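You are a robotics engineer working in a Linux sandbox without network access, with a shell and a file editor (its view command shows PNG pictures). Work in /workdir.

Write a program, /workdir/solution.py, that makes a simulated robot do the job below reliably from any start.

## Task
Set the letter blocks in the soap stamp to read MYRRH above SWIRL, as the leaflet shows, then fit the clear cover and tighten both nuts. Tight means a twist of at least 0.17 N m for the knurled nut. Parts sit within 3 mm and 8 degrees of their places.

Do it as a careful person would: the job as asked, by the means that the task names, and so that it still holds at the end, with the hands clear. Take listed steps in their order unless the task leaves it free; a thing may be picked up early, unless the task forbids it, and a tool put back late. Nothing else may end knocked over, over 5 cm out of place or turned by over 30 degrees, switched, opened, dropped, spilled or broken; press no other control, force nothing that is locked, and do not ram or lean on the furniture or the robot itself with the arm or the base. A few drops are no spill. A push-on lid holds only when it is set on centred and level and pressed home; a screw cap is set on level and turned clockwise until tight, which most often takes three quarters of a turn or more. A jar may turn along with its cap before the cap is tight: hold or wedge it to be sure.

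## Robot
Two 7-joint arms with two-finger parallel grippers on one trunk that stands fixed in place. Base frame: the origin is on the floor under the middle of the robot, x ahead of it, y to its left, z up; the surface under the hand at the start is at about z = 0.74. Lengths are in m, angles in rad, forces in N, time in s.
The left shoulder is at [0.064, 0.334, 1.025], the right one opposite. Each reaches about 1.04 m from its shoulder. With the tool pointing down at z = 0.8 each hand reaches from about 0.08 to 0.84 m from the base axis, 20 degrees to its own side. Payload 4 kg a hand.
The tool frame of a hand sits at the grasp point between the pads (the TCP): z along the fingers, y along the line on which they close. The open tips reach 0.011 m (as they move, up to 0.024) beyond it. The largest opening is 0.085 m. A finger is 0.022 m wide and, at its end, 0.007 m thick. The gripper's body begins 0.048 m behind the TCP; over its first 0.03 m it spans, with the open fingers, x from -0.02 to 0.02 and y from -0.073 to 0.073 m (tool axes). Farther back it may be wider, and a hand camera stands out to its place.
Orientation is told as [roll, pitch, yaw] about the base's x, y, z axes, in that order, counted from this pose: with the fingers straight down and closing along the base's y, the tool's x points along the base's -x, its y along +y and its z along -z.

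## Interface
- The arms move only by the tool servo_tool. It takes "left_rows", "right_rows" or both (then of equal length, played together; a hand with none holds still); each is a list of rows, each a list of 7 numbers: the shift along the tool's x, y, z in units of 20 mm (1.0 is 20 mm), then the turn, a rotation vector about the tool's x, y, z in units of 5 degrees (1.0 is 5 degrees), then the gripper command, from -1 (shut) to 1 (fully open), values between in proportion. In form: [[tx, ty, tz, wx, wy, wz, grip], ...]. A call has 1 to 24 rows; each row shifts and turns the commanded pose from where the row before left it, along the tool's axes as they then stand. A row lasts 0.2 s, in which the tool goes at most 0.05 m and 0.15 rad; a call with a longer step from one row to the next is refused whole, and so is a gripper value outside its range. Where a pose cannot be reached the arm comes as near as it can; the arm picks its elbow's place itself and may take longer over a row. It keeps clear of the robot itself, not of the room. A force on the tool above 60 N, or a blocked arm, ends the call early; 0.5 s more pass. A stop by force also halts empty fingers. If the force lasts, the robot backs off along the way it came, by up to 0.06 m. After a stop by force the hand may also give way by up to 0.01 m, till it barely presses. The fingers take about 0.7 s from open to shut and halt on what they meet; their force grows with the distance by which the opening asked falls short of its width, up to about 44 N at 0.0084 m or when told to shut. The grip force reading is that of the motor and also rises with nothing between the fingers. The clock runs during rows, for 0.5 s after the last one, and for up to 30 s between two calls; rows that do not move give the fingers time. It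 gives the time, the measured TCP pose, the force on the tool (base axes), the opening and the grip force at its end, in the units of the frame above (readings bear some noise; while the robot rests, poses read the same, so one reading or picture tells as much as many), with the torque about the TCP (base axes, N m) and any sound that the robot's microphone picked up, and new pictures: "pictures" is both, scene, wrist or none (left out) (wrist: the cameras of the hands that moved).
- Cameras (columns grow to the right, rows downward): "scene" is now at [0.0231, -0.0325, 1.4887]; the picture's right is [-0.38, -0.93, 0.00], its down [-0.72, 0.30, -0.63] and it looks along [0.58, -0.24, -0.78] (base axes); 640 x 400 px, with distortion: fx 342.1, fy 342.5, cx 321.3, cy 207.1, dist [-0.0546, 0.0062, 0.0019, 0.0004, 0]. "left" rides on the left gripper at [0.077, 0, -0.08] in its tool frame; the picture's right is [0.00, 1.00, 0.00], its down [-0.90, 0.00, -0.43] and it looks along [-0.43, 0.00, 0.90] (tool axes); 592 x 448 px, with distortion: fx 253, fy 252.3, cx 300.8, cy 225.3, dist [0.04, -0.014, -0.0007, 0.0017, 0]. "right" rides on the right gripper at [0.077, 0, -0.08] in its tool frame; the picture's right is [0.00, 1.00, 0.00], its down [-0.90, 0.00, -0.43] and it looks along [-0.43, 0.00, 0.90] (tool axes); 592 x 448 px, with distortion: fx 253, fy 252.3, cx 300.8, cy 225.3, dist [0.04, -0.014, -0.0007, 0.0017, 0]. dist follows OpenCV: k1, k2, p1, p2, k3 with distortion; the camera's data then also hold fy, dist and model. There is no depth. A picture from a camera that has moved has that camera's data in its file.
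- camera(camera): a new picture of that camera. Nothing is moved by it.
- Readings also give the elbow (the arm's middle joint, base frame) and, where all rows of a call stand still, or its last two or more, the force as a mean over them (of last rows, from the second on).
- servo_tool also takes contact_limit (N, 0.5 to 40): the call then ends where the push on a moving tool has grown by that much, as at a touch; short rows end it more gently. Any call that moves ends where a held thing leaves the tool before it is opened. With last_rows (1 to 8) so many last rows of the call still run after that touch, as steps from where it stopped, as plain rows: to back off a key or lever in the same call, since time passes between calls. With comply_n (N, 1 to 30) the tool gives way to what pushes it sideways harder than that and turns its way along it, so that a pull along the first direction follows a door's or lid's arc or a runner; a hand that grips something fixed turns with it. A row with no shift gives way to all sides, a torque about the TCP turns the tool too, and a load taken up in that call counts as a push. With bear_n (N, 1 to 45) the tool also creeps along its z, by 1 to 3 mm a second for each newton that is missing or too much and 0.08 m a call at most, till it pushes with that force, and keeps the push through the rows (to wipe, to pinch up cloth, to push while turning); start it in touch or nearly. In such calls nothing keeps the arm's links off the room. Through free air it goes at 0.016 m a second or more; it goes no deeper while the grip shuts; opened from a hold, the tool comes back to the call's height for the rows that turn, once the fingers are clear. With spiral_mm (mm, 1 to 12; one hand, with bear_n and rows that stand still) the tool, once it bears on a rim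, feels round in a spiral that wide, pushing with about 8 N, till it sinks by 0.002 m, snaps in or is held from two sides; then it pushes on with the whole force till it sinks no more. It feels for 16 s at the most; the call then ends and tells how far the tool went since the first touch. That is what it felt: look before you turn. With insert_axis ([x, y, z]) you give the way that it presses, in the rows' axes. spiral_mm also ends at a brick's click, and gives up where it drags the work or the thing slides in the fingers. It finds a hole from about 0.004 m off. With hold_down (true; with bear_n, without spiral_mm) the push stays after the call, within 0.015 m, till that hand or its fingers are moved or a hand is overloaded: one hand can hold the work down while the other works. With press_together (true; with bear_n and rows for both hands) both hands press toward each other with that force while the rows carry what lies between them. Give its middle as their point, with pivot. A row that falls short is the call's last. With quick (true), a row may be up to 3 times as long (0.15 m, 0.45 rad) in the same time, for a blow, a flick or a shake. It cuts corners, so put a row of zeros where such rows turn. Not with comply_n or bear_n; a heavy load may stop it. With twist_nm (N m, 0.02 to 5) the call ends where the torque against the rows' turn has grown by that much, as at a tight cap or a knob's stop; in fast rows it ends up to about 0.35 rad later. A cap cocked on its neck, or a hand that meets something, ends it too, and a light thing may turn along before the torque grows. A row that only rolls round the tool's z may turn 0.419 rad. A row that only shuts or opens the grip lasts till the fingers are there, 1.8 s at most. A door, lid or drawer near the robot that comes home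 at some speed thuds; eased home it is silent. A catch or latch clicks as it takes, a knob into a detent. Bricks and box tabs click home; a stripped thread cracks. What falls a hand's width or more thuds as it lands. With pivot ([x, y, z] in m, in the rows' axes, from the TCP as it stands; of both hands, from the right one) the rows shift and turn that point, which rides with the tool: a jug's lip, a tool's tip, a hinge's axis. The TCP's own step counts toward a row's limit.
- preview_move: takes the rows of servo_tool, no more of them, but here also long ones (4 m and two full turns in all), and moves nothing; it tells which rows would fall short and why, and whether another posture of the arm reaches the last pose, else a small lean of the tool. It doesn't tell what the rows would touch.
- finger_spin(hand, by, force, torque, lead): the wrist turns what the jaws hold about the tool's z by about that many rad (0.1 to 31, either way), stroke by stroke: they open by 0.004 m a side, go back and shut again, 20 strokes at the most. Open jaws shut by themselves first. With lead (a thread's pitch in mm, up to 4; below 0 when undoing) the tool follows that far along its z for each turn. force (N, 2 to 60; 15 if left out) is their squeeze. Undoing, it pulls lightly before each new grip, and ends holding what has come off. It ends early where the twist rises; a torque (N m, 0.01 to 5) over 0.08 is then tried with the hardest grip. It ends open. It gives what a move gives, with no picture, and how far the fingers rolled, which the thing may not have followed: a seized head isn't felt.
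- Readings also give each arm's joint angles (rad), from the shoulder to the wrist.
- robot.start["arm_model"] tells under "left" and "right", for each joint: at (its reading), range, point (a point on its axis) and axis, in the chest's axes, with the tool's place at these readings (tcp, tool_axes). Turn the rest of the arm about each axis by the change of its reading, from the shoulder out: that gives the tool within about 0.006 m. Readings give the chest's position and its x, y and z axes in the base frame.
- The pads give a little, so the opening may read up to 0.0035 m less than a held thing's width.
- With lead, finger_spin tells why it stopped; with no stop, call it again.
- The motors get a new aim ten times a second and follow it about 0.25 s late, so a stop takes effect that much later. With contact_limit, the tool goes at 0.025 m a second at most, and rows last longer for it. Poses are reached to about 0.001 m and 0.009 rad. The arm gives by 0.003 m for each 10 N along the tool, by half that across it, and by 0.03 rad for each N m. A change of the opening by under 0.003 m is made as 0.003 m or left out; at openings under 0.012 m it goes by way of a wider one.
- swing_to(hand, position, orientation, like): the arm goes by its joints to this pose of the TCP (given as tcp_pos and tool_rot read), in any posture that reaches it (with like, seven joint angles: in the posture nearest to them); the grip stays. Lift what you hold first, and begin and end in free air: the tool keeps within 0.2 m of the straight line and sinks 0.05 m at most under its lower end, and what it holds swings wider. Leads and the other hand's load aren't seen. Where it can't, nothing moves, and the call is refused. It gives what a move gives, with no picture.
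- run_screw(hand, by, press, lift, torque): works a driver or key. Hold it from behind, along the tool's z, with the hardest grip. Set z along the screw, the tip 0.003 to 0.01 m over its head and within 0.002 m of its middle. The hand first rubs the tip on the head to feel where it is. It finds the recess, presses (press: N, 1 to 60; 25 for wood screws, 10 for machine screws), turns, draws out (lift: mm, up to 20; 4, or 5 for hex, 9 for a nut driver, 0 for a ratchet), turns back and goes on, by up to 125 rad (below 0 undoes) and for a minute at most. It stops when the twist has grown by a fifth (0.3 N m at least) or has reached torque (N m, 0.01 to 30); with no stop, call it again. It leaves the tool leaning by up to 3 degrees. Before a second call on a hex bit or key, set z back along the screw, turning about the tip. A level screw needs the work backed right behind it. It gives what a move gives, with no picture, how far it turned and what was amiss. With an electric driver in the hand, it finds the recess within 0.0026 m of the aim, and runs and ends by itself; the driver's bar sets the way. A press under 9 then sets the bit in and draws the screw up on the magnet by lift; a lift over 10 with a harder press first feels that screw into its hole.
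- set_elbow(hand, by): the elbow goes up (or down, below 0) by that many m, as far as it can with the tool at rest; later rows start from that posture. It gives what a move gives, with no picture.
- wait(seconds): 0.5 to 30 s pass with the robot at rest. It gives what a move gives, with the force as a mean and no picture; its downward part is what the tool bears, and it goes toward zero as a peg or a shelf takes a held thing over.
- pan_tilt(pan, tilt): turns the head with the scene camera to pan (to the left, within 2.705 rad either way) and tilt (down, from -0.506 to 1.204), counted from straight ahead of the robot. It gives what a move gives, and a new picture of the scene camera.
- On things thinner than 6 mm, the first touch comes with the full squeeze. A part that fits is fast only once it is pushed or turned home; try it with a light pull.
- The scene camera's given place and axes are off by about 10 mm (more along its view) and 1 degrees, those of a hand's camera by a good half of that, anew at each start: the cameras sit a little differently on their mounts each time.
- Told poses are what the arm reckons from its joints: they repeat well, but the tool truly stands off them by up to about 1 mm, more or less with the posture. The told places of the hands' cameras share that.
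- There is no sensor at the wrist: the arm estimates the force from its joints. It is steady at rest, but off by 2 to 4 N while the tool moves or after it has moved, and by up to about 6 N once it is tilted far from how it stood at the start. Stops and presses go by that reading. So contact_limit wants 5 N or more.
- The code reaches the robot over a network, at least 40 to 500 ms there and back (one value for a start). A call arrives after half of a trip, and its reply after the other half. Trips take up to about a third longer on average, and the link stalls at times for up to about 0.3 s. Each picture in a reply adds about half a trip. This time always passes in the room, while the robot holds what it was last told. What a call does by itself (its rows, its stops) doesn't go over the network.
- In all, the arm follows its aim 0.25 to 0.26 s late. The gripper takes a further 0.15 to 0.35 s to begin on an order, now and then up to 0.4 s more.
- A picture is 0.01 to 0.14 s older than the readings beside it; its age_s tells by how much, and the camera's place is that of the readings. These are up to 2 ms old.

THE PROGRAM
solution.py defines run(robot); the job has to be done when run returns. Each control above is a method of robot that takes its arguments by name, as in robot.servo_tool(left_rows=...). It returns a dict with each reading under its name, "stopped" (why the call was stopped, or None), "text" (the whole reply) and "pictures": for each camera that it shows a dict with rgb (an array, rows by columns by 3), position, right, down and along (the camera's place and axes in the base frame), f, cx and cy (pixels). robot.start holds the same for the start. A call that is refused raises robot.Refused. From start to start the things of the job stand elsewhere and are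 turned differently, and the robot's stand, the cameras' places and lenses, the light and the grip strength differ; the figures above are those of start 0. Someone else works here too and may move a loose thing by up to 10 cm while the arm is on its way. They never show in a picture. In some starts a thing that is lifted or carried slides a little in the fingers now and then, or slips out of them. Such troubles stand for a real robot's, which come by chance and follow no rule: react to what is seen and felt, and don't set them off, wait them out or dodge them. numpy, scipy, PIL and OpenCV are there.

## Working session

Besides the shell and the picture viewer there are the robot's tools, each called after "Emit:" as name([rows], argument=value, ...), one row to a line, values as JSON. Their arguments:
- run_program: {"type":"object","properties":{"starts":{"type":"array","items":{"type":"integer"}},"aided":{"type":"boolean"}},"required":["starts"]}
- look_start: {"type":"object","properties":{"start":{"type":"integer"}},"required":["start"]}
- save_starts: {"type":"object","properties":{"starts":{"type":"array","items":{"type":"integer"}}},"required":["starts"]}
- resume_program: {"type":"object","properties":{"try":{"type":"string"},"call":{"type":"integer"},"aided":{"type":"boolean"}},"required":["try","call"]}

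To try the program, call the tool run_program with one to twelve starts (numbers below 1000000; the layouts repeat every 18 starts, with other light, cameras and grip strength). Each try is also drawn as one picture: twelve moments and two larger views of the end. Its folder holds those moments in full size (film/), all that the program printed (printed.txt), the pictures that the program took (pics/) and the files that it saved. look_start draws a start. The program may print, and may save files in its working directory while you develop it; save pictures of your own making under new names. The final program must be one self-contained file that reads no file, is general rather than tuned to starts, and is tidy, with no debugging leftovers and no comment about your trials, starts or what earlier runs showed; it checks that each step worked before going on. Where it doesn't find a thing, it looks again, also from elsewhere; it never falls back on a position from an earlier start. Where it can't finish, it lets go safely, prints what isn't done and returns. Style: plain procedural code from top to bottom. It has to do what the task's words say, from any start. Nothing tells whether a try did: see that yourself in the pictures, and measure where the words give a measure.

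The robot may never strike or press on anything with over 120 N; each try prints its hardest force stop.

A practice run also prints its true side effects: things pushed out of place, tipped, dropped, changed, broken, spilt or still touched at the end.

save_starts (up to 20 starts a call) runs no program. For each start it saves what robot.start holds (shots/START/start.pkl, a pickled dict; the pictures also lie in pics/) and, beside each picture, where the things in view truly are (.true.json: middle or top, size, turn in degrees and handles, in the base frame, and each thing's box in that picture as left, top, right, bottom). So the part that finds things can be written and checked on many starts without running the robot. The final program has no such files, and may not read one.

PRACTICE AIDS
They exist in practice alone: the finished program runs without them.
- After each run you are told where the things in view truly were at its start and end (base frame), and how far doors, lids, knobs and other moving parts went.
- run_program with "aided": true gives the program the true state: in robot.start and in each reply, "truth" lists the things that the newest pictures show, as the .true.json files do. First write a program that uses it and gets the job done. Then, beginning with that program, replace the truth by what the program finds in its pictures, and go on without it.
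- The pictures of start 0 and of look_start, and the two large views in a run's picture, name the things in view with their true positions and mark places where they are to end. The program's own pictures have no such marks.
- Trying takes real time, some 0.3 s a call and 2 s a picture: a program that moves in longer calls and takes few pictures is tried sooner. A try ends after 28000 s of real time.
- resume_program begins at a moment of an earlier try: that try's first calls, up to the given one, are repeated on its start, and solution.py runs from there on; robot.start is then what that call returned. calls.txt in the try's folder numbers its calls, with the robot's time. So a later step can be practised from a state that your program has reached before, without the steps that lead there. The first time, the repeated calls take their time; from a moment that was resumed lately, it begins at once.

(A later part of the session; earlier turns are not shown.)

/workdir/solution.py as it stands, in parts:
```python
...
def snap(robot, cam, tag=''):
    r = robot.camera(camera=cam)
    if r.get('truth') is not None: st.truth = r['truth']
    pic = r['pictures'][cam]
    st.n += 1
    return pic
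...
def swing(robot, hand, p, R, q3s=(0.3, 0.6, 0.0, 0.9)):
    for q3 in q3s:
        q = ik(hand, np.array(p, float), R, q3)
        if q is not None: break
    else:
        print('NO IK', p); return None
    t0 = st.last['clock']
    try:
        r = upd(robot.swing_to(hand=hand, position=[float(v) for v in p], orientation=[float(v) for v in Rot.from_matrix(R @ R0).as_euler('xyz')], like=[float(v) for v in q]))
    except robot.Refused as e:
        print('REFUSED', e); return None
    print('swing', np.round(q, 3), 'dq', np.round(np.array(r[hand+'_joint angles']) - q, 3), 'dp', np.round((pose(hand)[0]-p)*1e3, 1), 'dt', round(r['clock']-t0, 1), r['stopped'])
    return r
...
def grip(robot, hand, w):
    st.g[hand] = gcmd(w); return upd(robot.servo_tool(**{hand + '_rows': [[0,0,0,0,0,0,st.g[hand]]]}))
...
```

View /workdir/dev/m.png

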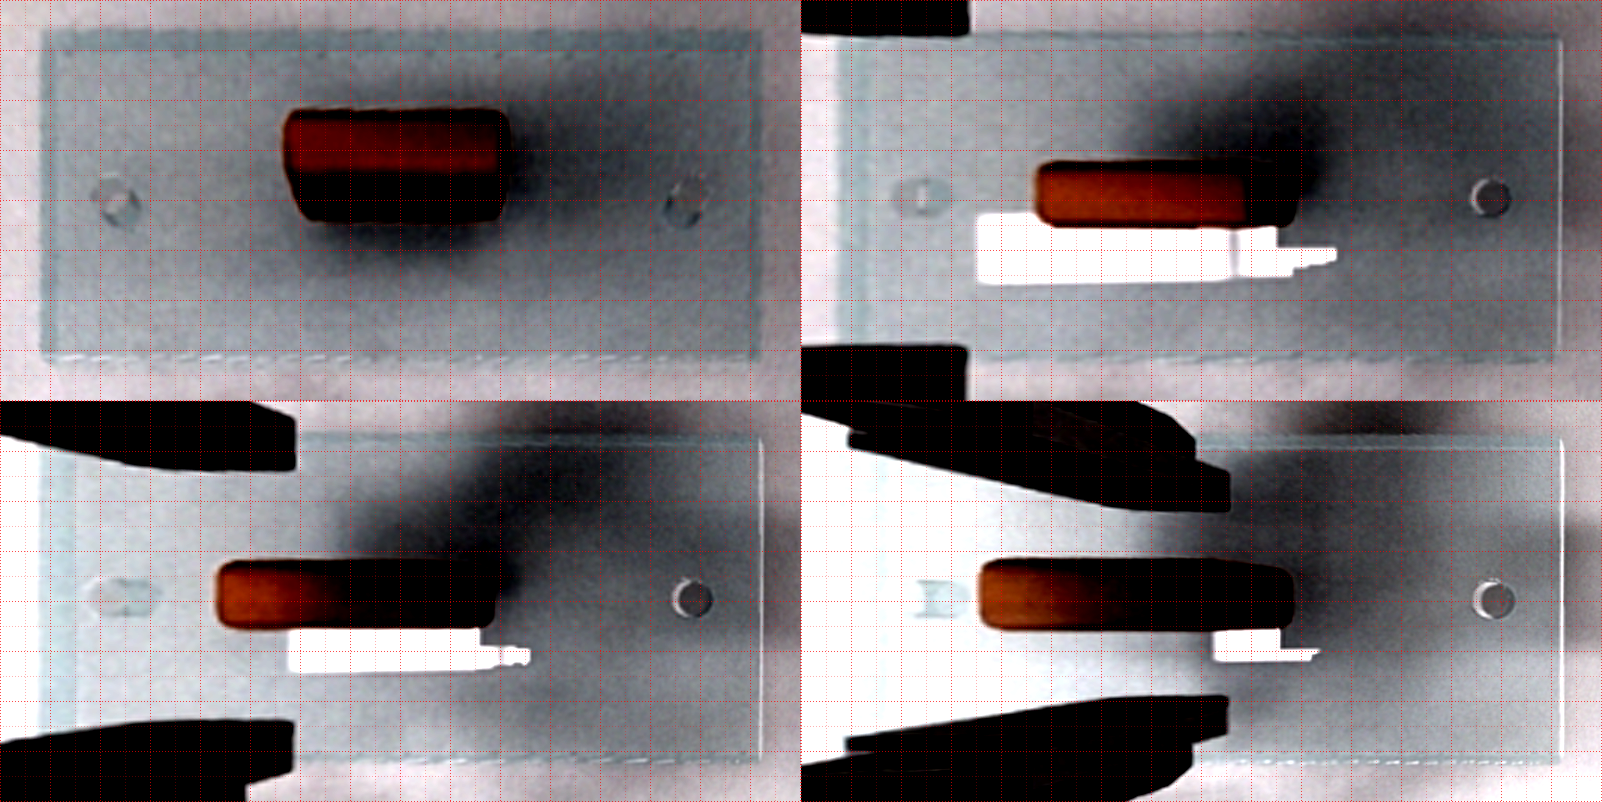

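View /workdir/dev/m2.png

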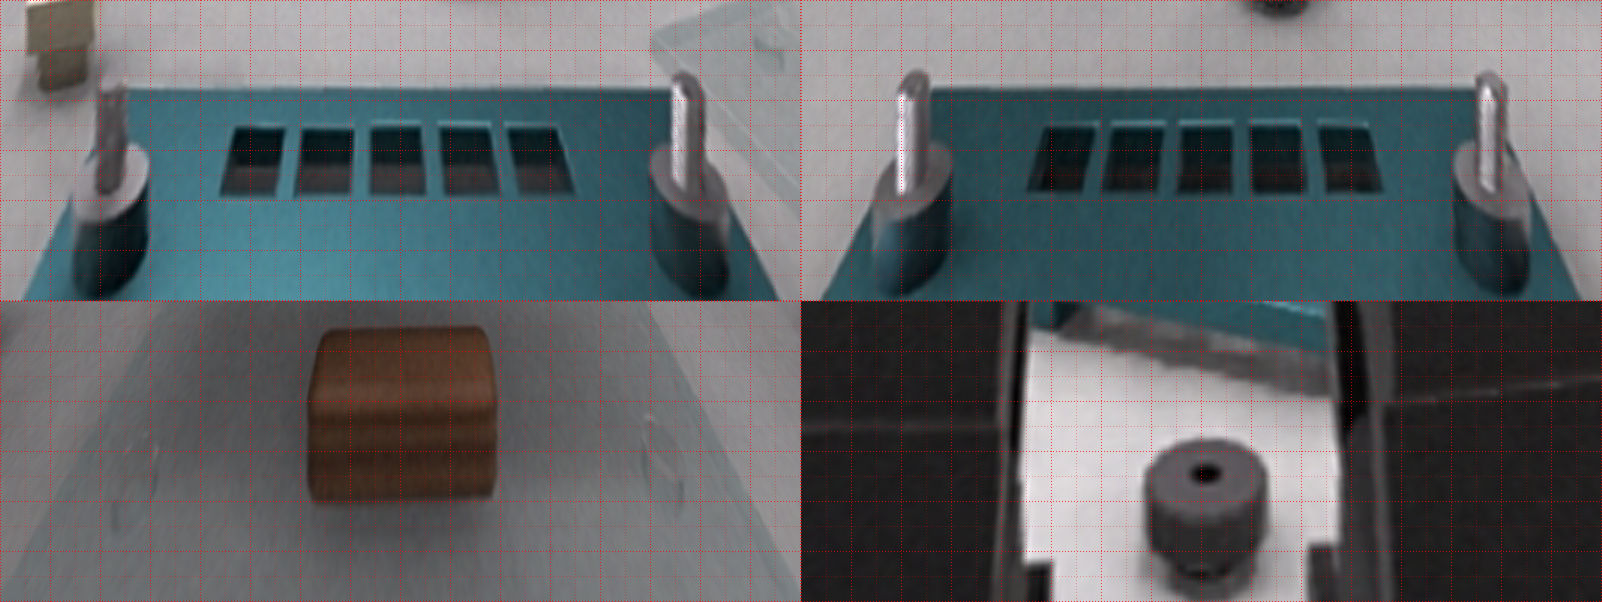

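```bash
mkdir -p /workdir/src && cd /workdir/src && cat > p1.py <<'E'
"""Sets the soap stamp to MYRRH above SWIRL, fits the clear cover and tightens both nuts.

The right hand does the work and looks with its own camera; the left hand steadies the stamp.
Lengths are in metres and angles in radians, unless a name or comment says millimetres.
A place is a pair (origin, rotation matrix) in the base frame.
"""
import itertools
import math
from types import SimpleNamespace

import cv2
import numpy as np
from scipy.ndimage import map_coordinates
from scipy.optimize import least_squares
from scipy.spatial import ConvexHull
from scipy.spatial.transform import Rotation

MM = 0.001
UP = np.array([0.0, 0.0, 1.0])
TEXT = "MYRRHSWIRL"

# The stamp body: origin in the middle of its top face, x along the lines of text.
BODY_LENGTH, BODY_WIDTH, BODY_HEIGHT = 144 * MM, 70 * MM, 18 * MM
SOCKET_LENGTH, SOCKET_WIDTH = 12.4 * MM, 14.4 * MM
SOCKETS = np.array([[(i % 5 - 2) * 16.5, 18 if i < 5 else -18, 0] for i in range(10)]) * MM
STUDS = np.array([[-58, 0, 0], [58, 0, 0]]) * MM
COLLAR_HEIGHT, STUD_HEIGHT = 16 * MM, 37 * MM

# A letter block: origin in the middle of its lettered top, x along the line of text.
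HEAD_LENGTH, HEAD_WIDTH, HEAD_HEIGHT, BLOCK_HEIGHT = 15 * MM, 18 * MM, 16 * MM, 28.5 * MM
SHANK_LENGTH, SHANK_WIDTH, SHANK_END = 11 * MM, 13 * MM, 27 * MM

# The cover: origin in the middle of the plate's top face, x along its length.
COVER_LENGTH, COVER_WIDTH, COVER_THICKNESS = 144 * MM, 66 * MM, 6 * MM
HANDLE_LENGTH, HANDLE_WIDTH, HANDLE_HEIGHT = 38 * MM, 12 * MM, 24 * MM

# A nut: origin in the middle of its top face.
NUT_RADIUS, NUT_HEIGHT, KNURL_HEIGHT, BOSS_RADIUS = 12.3 * MM, 16 * MM, 11 * MM, 7.5 * MM

FINGERS_DOWN = np.diag([-1.0, 1.0, -1.0])
FULL_OPENING = 0.085
UPPER_ARM, FOREARM, WRIST_TO_TCP = 0.4208, 0.3143, 0.3095

state = SimpleNamespace()


class GiveUp(Exception):
    """The job cannot be finished."""


# ---------------------------------------------------------------- geometry

def about_z(angle):
    return Rotation.from_rotvec(angle * UP).as_matrix()


def about_y(angle):
    return Rotation.from_rotvec([0, angle, 0]).as_matrix()


def wrap(angle):
    return (angle + math.pi) % (2 * math.pi) - math.pi


def heading(vector):
    return math.atan2(vector[1], vector[0])


def flat_distance(a, b):
    return math.hypot(a[0] - b[0], a[1] - b[1])


def turn_between(first, second):
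    return Rotation.from_matrix(second @ first.T).as_rotvec()


def to_base(place, points):
    return place[0] + np.asarray(points) @ place[1].T


def to_local(place, points):
    return (np.asarray(points) - place[0]) @ place[1]


def level_place(x, y, z, yaw):
    return np.array([x, y, z]), about_z(yaw)


def raised(place, height):
    return place[0] + height * UP, place[1]


def tool_frame(yaw, lean=0.0):
    """Fingers down with the camera behind them as seen along yaw; a lean above 0 lifts the camera."""
    return about_z(yaw) @ about_y(lean) @ FINGERS_DOWN


def box(xs, ys, zs):
    return np.array(list(itertools.product(xs, ys, zs)), float)


def drum(radius, zs, sides=24):
    angles = np.arange(sides) * 2 * math.pi / sides
    return np.array([[radius * math.cos(a), radius * math.sin(a), z] for a in angles for z in zs])


# ---------------------------------------------------------------- the arms

def tool_place(hand="right"):
    rotation = Rotation.from_euler("xyz", state.reading[hand + "_tool_rot"]).as_matrix()
    return np.array(state.reading[hand + "_tcp_pos"]), rotation @ FINGERS_DOWN


def joints(hand):
    return np.array(state.reading[hand + "_joint angles"])


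def opening(hand="right"):
    return state.reading[hand + "_width"]


def tip_reach(width):
    """How far the finger tips stand beyond the TCP at this opening."""
    return 0.0105 + math.sqrt(0.0571 ** 2 - (0.0376 - (FULL_OPENING - width) / 2) ** 2) - 0.0433


def shoulder(hand):
    return state.chest + state.arms[hand]["point"][1]


def forward_kinematics(hand, angles):
    """The tool's place, and a point on and the axis of each joint."""
    arm = state.arms[hand]
    turns = Rotation.from_rotvec(arm["axis"] * (angles - arm["at"])[:, None]).as_matrix()
    rotation, shift, points, axes = np.eye(3), state.chest, [], []
    for turn, point, axis in zip(turns, arm["point"], arm["axis"]):
        points.append(shift + rotation @ point)
        axes.append(rotation @ axis)
        shift = shift + rotation @ (point - turn @ point)
        rotation = rotation @ turn
    place = shift + rotation @ arm["tcp"], rotation @ arm["tool_axes"].T
    return place, np.array(points), np.array(axes)


def inverse_kinematics(hand, place, swivel):
    """Elbow-up joint angles for the tool's place with joint 3 at swivel, or None."""
    wrist = place[0] - WRIST_TO_TCP * place[1][:, 2] - shoulder(hand)
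    reach = np.linalg.norm(wrist)
    if not 0.24 < reach < UPPER_ARM + FOREARM - 0.008:
        return None
    bend = math.acos((reach ** 2 - UPPER_ARM ** 2 - FOREARM ** 2) / (2 * UPPER_ARM * FOREARM))
    tilt = math.acos(wrist[2] / reach) - math.atan2(FOREARM * math.sin(bend),
                                                    UPPER_ARM + FOREARM * math.cos(bend))
    azimuth = heading(wrist) if hand == "right" else -heading(wrist)
    angles = np.array([azimuth, tilt, 0, bend, 0, max(0.3, math.pi - tilt - bend), 0])
    reached, _, axes = forward_kinematics(hand, angles)
    angles[6] = turn_between(reached[1], place[1]) @ axes[6]
    for _ in range(40):
        reached, points, axes = forward_kinematics(hand, angles)
        error = np.r_[place[0] - reached[0], turn_between(reached[1], place[1]), swivel - angles[2]]
        if np.abs(error).max() < 1e-4:
            return wrap(angles)
        jacobian = np.vstack([np.cross(axes, reached[0] - points).T, axes.T, np.eye(7)[2]])
        step = np.linalg.solve(jacobian.T @ jacobian + 1e-6 * np.eye(7), jacobian.T @ error)
        angles = angles + step * min(1.0, 0.4 / np.abs(step).max())
    return None


def posture_ok(hand, angles):
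    """Within the joints' ranges, with the elbow up and not out toward the shelves at the side."""
    if angles is None:
        return False
    limits = state.arms[hand]["range"]
    margin = np.array([0.1, 0.1, 0.1, 0.06, 0.15, 0.1, 0.15])
    if (angles < limits[:, 0] + margin).any() or (angles > limits[:, 1] - margin).any():
        return False
    elbow = forward_kinematics(hand, angles)[1][3]
    return abs(elbow[1]) < 0.39 + 1.5 * max(0.0, elbow[0] - 0.3) and abs(angles[5]) > 0.15


def find_posture(hand, places):
    """Joint angles for the first of these places from which the others can be reached too."""
    for swivel in (0.3, 0.6, 0.0, 0.9, -0.3, 1.2):
        first = inverse_kinematics(hand, places[0], swivel)
        if not posture_ok(hand, first):
            continue
        others = (inverse_kinematics(hand, place, swivel) for place in places[1:])
        if all(posture_ok(hand, q) and np.abs(q - first).max() < 1.0 for q in others):
            return first
    return None


def take_reading(reply):
    state.reading = {**state.reading, **reply}
    return reply


def servo(hand, rows, **options):
    rows = [[float(value) for value in row] for row in rows]
    return take_reading(state.robot.servo_tool(**{hand + "_rows": rows}, **options))


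def still_row(hand):
    return [0, 0, 0, 0, 0, 0, state.grip[hand]]


def set_opening(width, hand="right"):
    state.grip[hand] = min(1.0, 2 * width / FULL_OPENING - 1)
    servo(hand, [still_row(hand)])


def glide(place, hand="right", step=0.03, **options):
    """Moves the tool on a straight line. True if it got there without being stopped."""
    start, rotation = state.aim[hand]
    shift = place[0] - start
    turn = Rotation.from_matrix(rotation.T @ place[1]).as_rotvec()
    count = max(1, math.ceil(np.linalg.norm(shift) / step), math.ceil(np.linalg.norm(turn) / 0.12))
    rows = []
    for _ in range(count):
        rows.append([*(rotation.T @ shift / count / 0.02), *(np.degrees(turn / count) / 5), state.grip[hand]])
        rotation = rotation @ Rotation.from_rotvec(turn / count).as_matrix()
    for first in range(0, count, 24):
        stopped = servo(hand, rows[first:first + 24], **options)["stopped"]
        if stopped:
            position, rotation = tool_place(hand)
            if "on the row's line" in stopped and shift.any():
                position = start + shift * ((position - start) @ shift) / (shift @ shift)
                rotation = place[1] if np.linalg.norm(turn) < 0.02 else rotation
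            state.aim[hand] = position, rotation
            return False
    state.aim[hand] = place
    return True


def swing(hand, place, angles):
    """Goes by the joints to this place and posture. True if the tool got there."""
    orientation = Rotation.from_matrix(place[1] @ FINGERS_DOWN).as_euler("xyz")
    try:
        reply = state.robot.swing_to(hand=hand, position=place[0].tolist(),
                                     orientation=orientation.tolist(), like=angles.tolist())
    except state.robot.Refused as refusal:
        print("swing refused:", refusal)
        return False
    take_reading(reply)
    arrived = np.linalg.norm(tool_place(hand)[0] - place[0]) < 0.004 and not reply["stopped"]
    state.aim[hand] = place if arrived else tool_place(hand)
    return arrived


def begin(robot):
    start = robot.start
    state.robot, state.reading = robot, dict(start)
    state.chest = np.array(start["chest position"])
    state.arms = {hand: {key: np.array(value, float) for key, value in arm.items()}
                  for hand, arm in start["arm_model"].items()}
    state.aim = {hand: tool_place(hand) for hand in ("left", "right")}
    state.grip = {"left": 1.0, "right": 1.0}
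    state.mount_error = np.zeros(6)
    state.table = 0.74


E
cat > p2.py <<'E'
# ---------------------------------------------------------------- pictures

def aim_view(view, mount_error):
    """The view with the camera where it truly sits, given its error on the mount."""
    position, axes = view["told"]
    turn = Rotation.from_rotvec(mount_error[3:]).as_matrix()
    return {**view, "position": position + axes @ mount_error[:3], "axes": axes @ turn}


def make_view(picture, tool, width):
    """A picture scaled so that the bare table is 1 in each colour, with its camera."""
    rgb = picture["rgb"].astype(np.float32)
    coarse = cv2.resize(rgb, None, fx=0.25, fy=0.25, interpolation=cv2.INTER_AREA).reshape(-1, 3)
    light = coarse.mean(1)
    grey = (np.ptp(coarse, axis=1) < 0.25 * light) & (light > 0.6 * np.median(light))
    told_axes = np.stack([picture["right"], picture["down"], picture["along"]], 1)
    view = {"rgb": rgb / np.median(coarse[grey] if grey.any() else coarse, axis=0).clip(1),
            "told": (np.array(picture["position"]), Rotation.from_matrix(told_axes).as_matrix()),
            "focal": np.array([picture["f"], picture["fy"]]),
            "centre": np.array([picture["cx"], picture["cy"]]),
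            "dist": np.array(picture["dist"], float), "tool": tool, "opening": width}
    return aim_view(view, state.mount_error)


def look():
    picture = state.robot.camera(camera="right")["pictures"]["right"]
    return make_view(picture, tool_place(), opening())


def project(view, points):
    local = (np.asarray(points) - view["position"]) @ view["axes"]
    depth = np.maximum(local[..., 2], 0.005)
    x, y = local[..., 0] / depth, local[..., 1] / depth
    k1, k2, p1, p2, k3 = view["dist"]
    r2 = np.minimum(x * x + y * y, 3.0)
    radial = 1 + r2 * (k1 + r2 * (k2 + r2 * k3))
    bent = np.stack([x * radial + 2 * p1 * x * y + p2 * (r2 + 2 * x * x),
                     y * radial + 2 * p2 * x * y + p1 * (r2 + 2 * y * y)], -1)
    return bent * view["focal"] + view["centre"]


def on_level(view, pixel, z):
    """Where the ray through this pixel meets the level z."""
    bent = (np.asarray(pixel, float) - view["centre"]) / view["focal"]
    straight = cv2.undistortPoints(bent.reshape(1, 1, 2), np.eye(3), view["dist"]).ravel()
    ray = view["axes"] @ np.r_[straight, 1.0]
    return view["position"] + ray * (z - view["position"][2]) / min(ray[2], -0.05)


def in_picture(view, pixels, margin=2):
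    rows, columns = view["rgb"].shape[:2]
    return ((pixels >= margin) & (pixels <= np.array([columns, rows]) - 1 - margin)).all(-1)


def sample(image, pixels):
    return map_coordinates(image, [pixels[..., 1], pixels[..., 0]], order=1, mode="nearest")


def plane_grid(half_length, half_width, cell):
    """Points of the local x-y plane, as the pixels of a picture with x to the right and y up."""
    columns, rows = round(half_length / cell), round(half_width / cell)
    x, y = np.meshgrid(np.arange(-columns, columns + 1), np.arange(rows, -rows - 1, -1))
    return np.stack([x, y, 0 * x], -1) * cell


def rectify(view, image, points):
    pixels = project(view, points).astype(np.float32)
    return cv2.remap(image, pixels[..., 0], pixels[..., 1], cv2.INTER_LINEAR)


def smooth(image, sigma):
    return cv2.GaussianBlur(image.astype(np.float32), (0, 0), sigma)


def tealness(view):
    red, green, blue = cv2.split(view["rgb"])
    return smooth((green + blue) / 2 - red, 0.7)


def finger_solids(width):
    """Convex pieces, in the tool frame, that enclose the fingers."""
    tip, inner = tip_reach(width), width / 2
    pad = box((-0.0115, 0.0115), (inner, inner + 0.009), (tip - 0.038, tip))
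    link = np.vstack([box((-0.016, 0.016), (inner, inner + 0.024), (tip - 0.05, tip - 0.033)),
                      box((-0.02, 0.02), (0.003, 0.075), (-0.06,))])
    return [pad, link, pad * [1, -1, 1], link * [1, -1, 1]]


def solids_mask(view, solids, grow=0):
    """The pixels that these convex solids cover."""
    mask = np.zeros(view["rgb"].shape[:2], np.uint8)
    for solid in solids:
        corners = np.round(project(view, solid).clip(-3000, 3000) * 8).astype(np.int32)
        cv2.fillConvexPoly(mask, cv2.convexHull(corners), 1, shift=3)
    return cv2.dilate(mask, np.ones((2 * grow + 1,) * 2, np.uint8))


def hidden_mask(view, solids=()):
    """The pixels behind the fingers or behind these solids."""
    fingers = [to_base(view["tool"], solid) for solid in finger_solids(view["opening"])]
    return solids_mask(view, fingers, 4) | solids_mask(view, solids, 2)


# ---------------------------------------------------------------- fitting outlines to edges

def polygon_marks(corners, spacing, gap=0.0):
    """Points along a closed polygon, gap away from its corners, and its direction at each."""
    points, directions = [], []
    for first, second in zip(corners, np.roll(corners, -1, axis=0)):
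        length = np.linalg.norm(second - first)
        count = max(1, round((length - 2 * gap) / spacing))
        along = gap + (np.arange(count) + 0.5) / count * (length - 2 * gap)
        points.append(first + along[:, None] * (second - first) / length)
        directions.append(np.tile((second - first) / length, (count, 1)))
    return np.vstack(points), np.vstack(directions)


def rectangle(length, width):
    return np.array([[1, 1, 0], [-1, 1, 0], [-1, -1, 0], [1, -1, 0]]) * [length / 2, width / 2, 0]


def join_marks(marks):
    return tuple(np.vstack(part) for part in zip(*marks))


def find_edges(view, image, place, marks, reach, hidden, least_step):
    """For each visible mark, the steepest rise toward its left within reach pixels.

    Gives the marks that have one, its pixel and the normal there, and how many were visible.
    """
    points, directions = marks
    pixels = project(view, to_base(place, points))
    tangents = project(view, to_base(place, points + 1e-4 * directions)) - pixels
    normals = tangents[:, ::-1] * [1, -1] / np.linalg.norm(tangents, axis=1, keepdims=True).clip(1e-9)
    visible = in_picture(view, pixels, reach + 2) & (sample(hidden, pixels) == 0)
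    offsets = np.arange(-reach - 0.75, reach + 0.76, 0.25)
    profiles = sample(image, pixels[:, None] + offsets[:, None] * normals[:, None])
    slopes = profiles[:, 6:] - profiles[:, :-6]
    best = slopes.argmax(1)
    found = visible & (best > 0) & (best < slopes.shape[1] - 1) & (slopes.max(1) > least_step)
    near = np.abs(np.arange(slopes.shape[1]) - best[:, None]) <= 4
    weights = (slopes - 0.7 * slopes.max(1, keepdims=True)).clip(0) * near + 1e-12
    shifts = weights @ offsets[3:-3] / weights.sum(1)
    seen = pixels + shifts[:, None] * normals
    return (points[found], seen[found], normals[found]), int(visible.sum())


def edge_errors(view, place, edges):
    points, seen, normals = edges
    return ((project(view, to_base(place, points)) - seen) * normals).sum(1)


def solve(errors, guess, scale=0.4):
    return least_squares(errors, guess, loss="soft_l1", f_scale=scale, x_scale="jac", max_nfev=30).x


# ---------------------------------------------------------------- the stamp body

def block_solids(place):
    head = box((-HEAD_LENGTH / 2, HEAD_LENGTH / 2), (-HEAD_WIDTH / 2, HEAD_WIDTH / 2), (0, -HEAD_HEIGHT))
    shank = box((-SHANK_LENGTH / 2, SHANK_LENGTH / 2), (-SHANK_WIDTH / 2, SHANK_WIDTH / 2),
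                (-HEAD_HEIGHT, -SHANK_END))
    return [to_base(place, head), to_base(place, shank)]


def seat_place(body, slot):
    return to_base(body, SOCKETS[slot] + HEAD_HEIGHT * UP), body[1]


def body_marks(filled):
    socket = rectangle(SOCKET_LENGTH, SOCKET_WIDTH)[::-1]
    marks = [polygon_marks(socket + SOCKETS[slot], 2.5 * MM, 1.5 * MM) for slot in range(10) if slot not in filled]
    return join_marks(marks + [polygon_marks(rectangle(BODY_LENGTH, BODY_WIDTH), 3 * MM, 3 * MM)])


def body_solids(body, filled):
    """What stands up from the body's top face."""
    solids = [block_solids(seat_place(body, slot))[0] for slot in filled]
    for stud in STUDS:
        solids.append(to_base(body, stud + drum(7.5 * MM, (0, COLLAR_HEIGHT), 12)))
        solids.append(to_base(body, stud + drum(3 * MM, (COLLAR_HEIGHT, STUD_HEIGHT), 8)))
    return solids


def fit_body(view, guess, filled=(), others=(), free_height=False, reaches=(5, 3, 2, 1.5)):
    """Refines the body's place on its edges. Gives the place, the share that fits, and the edges."""
    teal, marks = tealness(view), body_marks(filled)
    values = np.r_[guess[0], heading(guess[1][:, 0])]
    height_weight = 1.0 if free_height else 1e5
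    for reach in reaches:
        body = level_place(*values)
        hidden = hidden_mask(view, body_solids(body, filled) + list(others))
        edges, visible = find_edges(view, teal, body, marks, reach, hidden, 0.02)
        if len(edges[0]) < 30:
            return guess, 0.0, edges
        values = solve(lambda v: np.r_[edge_errors(view, level_place(*v), edges),
                                       height_weight * (v[2] - guess[0][2])], values)
    body = level_place(*values)
    return body, (np.abs(edge_errors(view, body, edges)) < 0.8).sum() / visible, edges


E
cd /workdir && cat > dev/dbg.py <<'E'
def txt(r): print('   |', ' / '.join(l for l in r['text'].split('\n') if not l.startswith(('left_','right_','chest','head','clock','right joints','left joints'))))
def show(tag='', hand='right'):
    r = state.reading
    print(tag, 't', r['clock'], 'p', r[hand+'_tcp_pos'], 'rot', r[hand+'_tool_rot'], 'F', r[hand+'_wrist_force'], 'T', r[hand+'_torque'], 'w', r[hand+'_width'], 'gf', r[hand+'_grasp_force'])
def sw(place, hand='right'):
    q = find_posture(hand, [place])
    if q is None: print('no posture', place[0]); return False
    return swing(hand, place, q)
E
cat > dev/e6.py <<'E'
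def run(robot):
    begin(robot); state.grip['right'] = -1.0
    state.mount_error = np.array([3.37, -4.49, -1.51, -6.43, 9.63, 7.94]) * 1e-3
    glide(raised(state.aim['right'], 0.02))
    body, share, _ = fit_body(look(), level_place(0.4866, -0.2593, 0.7589, -0.38), [2], reaches=(6,4,3,2,1.5)); print(body[0], heading(body[1][:,0]), share)
    R = tool_frame(heading(body[1][:, 0]) + np.pi)
    p = np.r_[body[0][:2], 0.832]
    glide((p + 0.003 * UP, R)); show(); print(np.round((tool_place()[0] - p) * 1e3, 2)); look()
    print(glide((p - 0.028 * UP, R), step=0.002, contact_limit=5)); show(); look()
    set_opening(0.035); glide((p + 0.04 * UP, R)); v = look()
    body, share, _ = fit_body(v, body, [2]); print(body[0], heading(body[1][:,0]), share)
    c = np.array([0.4756, -0.3560, 0.0]); R = tool_frame(1.5)
    sw((c + 0.85 * UP, R)); look(); glide((c + 0.80 * UP, R)); look()
    glide((c + 0.770 * UP, R), contact_limit=8); look(); set_opening(0); show('nut'); look()
    glide((c + 0.86 * UP, R)); look()
    s = to_base(body, STUDS[0]); s[2] = 0.770 + 0.055
    sw((s + 0.035 * UP, R)); look(); glide((s + 0.003 * UP, R)); look(); print(np.round((tool_place()[0] - s) * 1e3, 2))
    print(glide((s - 0.02 * UP, R), step=0.002, contact_limit=5)); show(); look()
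E
cat src/p1.py src/p2.py dev/dbg.py dev/e6.py > solution.py
```

```text
(no output)
```

Emit:
resume_program(try="007_start0", call=48)

```text
start 0: the program ran to its end; ended at 134 s after 25 calls; force stops 0; side effects: st nut1 is still touched; picture: runs/008_start0/film.png
truly, at the start (base frame, m): stamp body middle [0.488, -0.262, 0.768], turned -21.0 degrees; letter m block middle [0.68, -0.194, 0.754], turned 168.0 degrees; letter y block middle [0.734, -0.374, 0.754], turned 18.0 degrees; letter r block middle [0.744, -0.455, 0.754], turned 25.0 degrees; letter r block middle [0.702, -0.648, 0.754], turned 122.0 degrees; letter h block middle [0.417, -0.171, 0.754], turned -96.0 degrees; letter s block middle [0.355, -0.43, 0.754], turned -54.0 degrees; letter w block middle [0.708, -0.564, 0.754], turned 44.0 degrees; letter i block middle [0.688, -0.151, 0.754], turned -100.0 degrees; letter r block middle [0.485, -0.545, 0.754], turned -85.0 degrees; letter l block middle [0.722, -0.199, 0.754], turned -143.0 degrees; stamp cover middle [0.618, -0.302, 0.755], turned -91.0 degrees; knurled nut middle [0.737, -0.125, 0.748], turned 18.0 degrees; knurled nut middle [0.476, -0.355, 0.748], turned -34.0 degrees; letter t block middle [0.56, -0.436, 0.759], turned -90.0 degrees; letter u block middle [0.56, -0.482, 0.759], turned -90.0 degrees
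truly, at the end (base frame, m): stamp body middle [0.487, -0.258, 0.768], turned -21.0 degrees; letter m block middle [0.68, -0.194, 0.754], turned 168.0 degrees; letter r block middle [0.744, -0.455, 0.754], turned 25.0 degrees; letter r block middle [0.702, -0.648, 0.754], turned 122.0 degrees; letter h block middle [0.417, -0.171, 0.754], turned -96.0 degrees; letter s block middle [0.355, -0.43, 0.754], turned -54.0 degrees; letter w block middle [0.708, -0.564, 0.754], turned 44.0 degrees; letter i block middle [0.688, -0.151, 0.754], turned -100.0 degrees; letter r block middle [0.493, -0.241, 0.76], turned -22.0 degrees; letter l block middle [0.722, -0.199, 0.754], turned -143.0 degrees; stamp cover middle [0.486, -0.258, 0.79], turned -21.0 degrees; knurled nut middle [0.737, -0.125, 0.748], turned 18.0 degrees; knurled nut middle [0.433, -0.237, 0.797], turned -34.0 degrees; letter o block middle [0.56, -0.164, 0.759], turned -90.0 degrees; letter n block middle [0.56, -0.118, 0.759], turned -90.0 degrees; letter holder middle [0.588, -0.095, 0.748], turned -90.0 degrees
[ 0.48687602 -0.25941094  0.75889886] -0.36392212651085365 0.9367088607594937
 t 101.7 p [0.4863, -0.2597, 0.8352] rot [0.0, 0.0, 2.775] F [2.2, -0.1, -0.8] T [-0.09, 0.42, 0.18] w 0.012 gf 44.0
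[-0.58 -0.29  3.2 ]
False
 t 106.4 p [0.4866, -0.259, 0.8119] rot [0.0, 0.0, 2.775] F [2.0, 1.7, 0.8] T [-0.19, 0.35, 0.07] w 0.012 gf 43.2
[ 0.48598549 -0.2592289   0.75889815] -0.3661825843541284 0.7547892720306514
nut t 122.4 p [0.4755, -0.3563, 0.7696] rot [0.0, 0.0, 1.501] F [0.4, -0.2, 1.7] T [0.03, 0.23, 0.08] w 0.0252 gf 43.6
[ 0.07 -0.34  2.7 ]
False
 t 132.9 p [0.4325, -0.2385, 0.8182] rot [-0.003, 0.0, 1.499] F [0.4, -0.1, 0.0] T [-0.06, 0.1, 0.08] w 0.0248 gf 43.4
```

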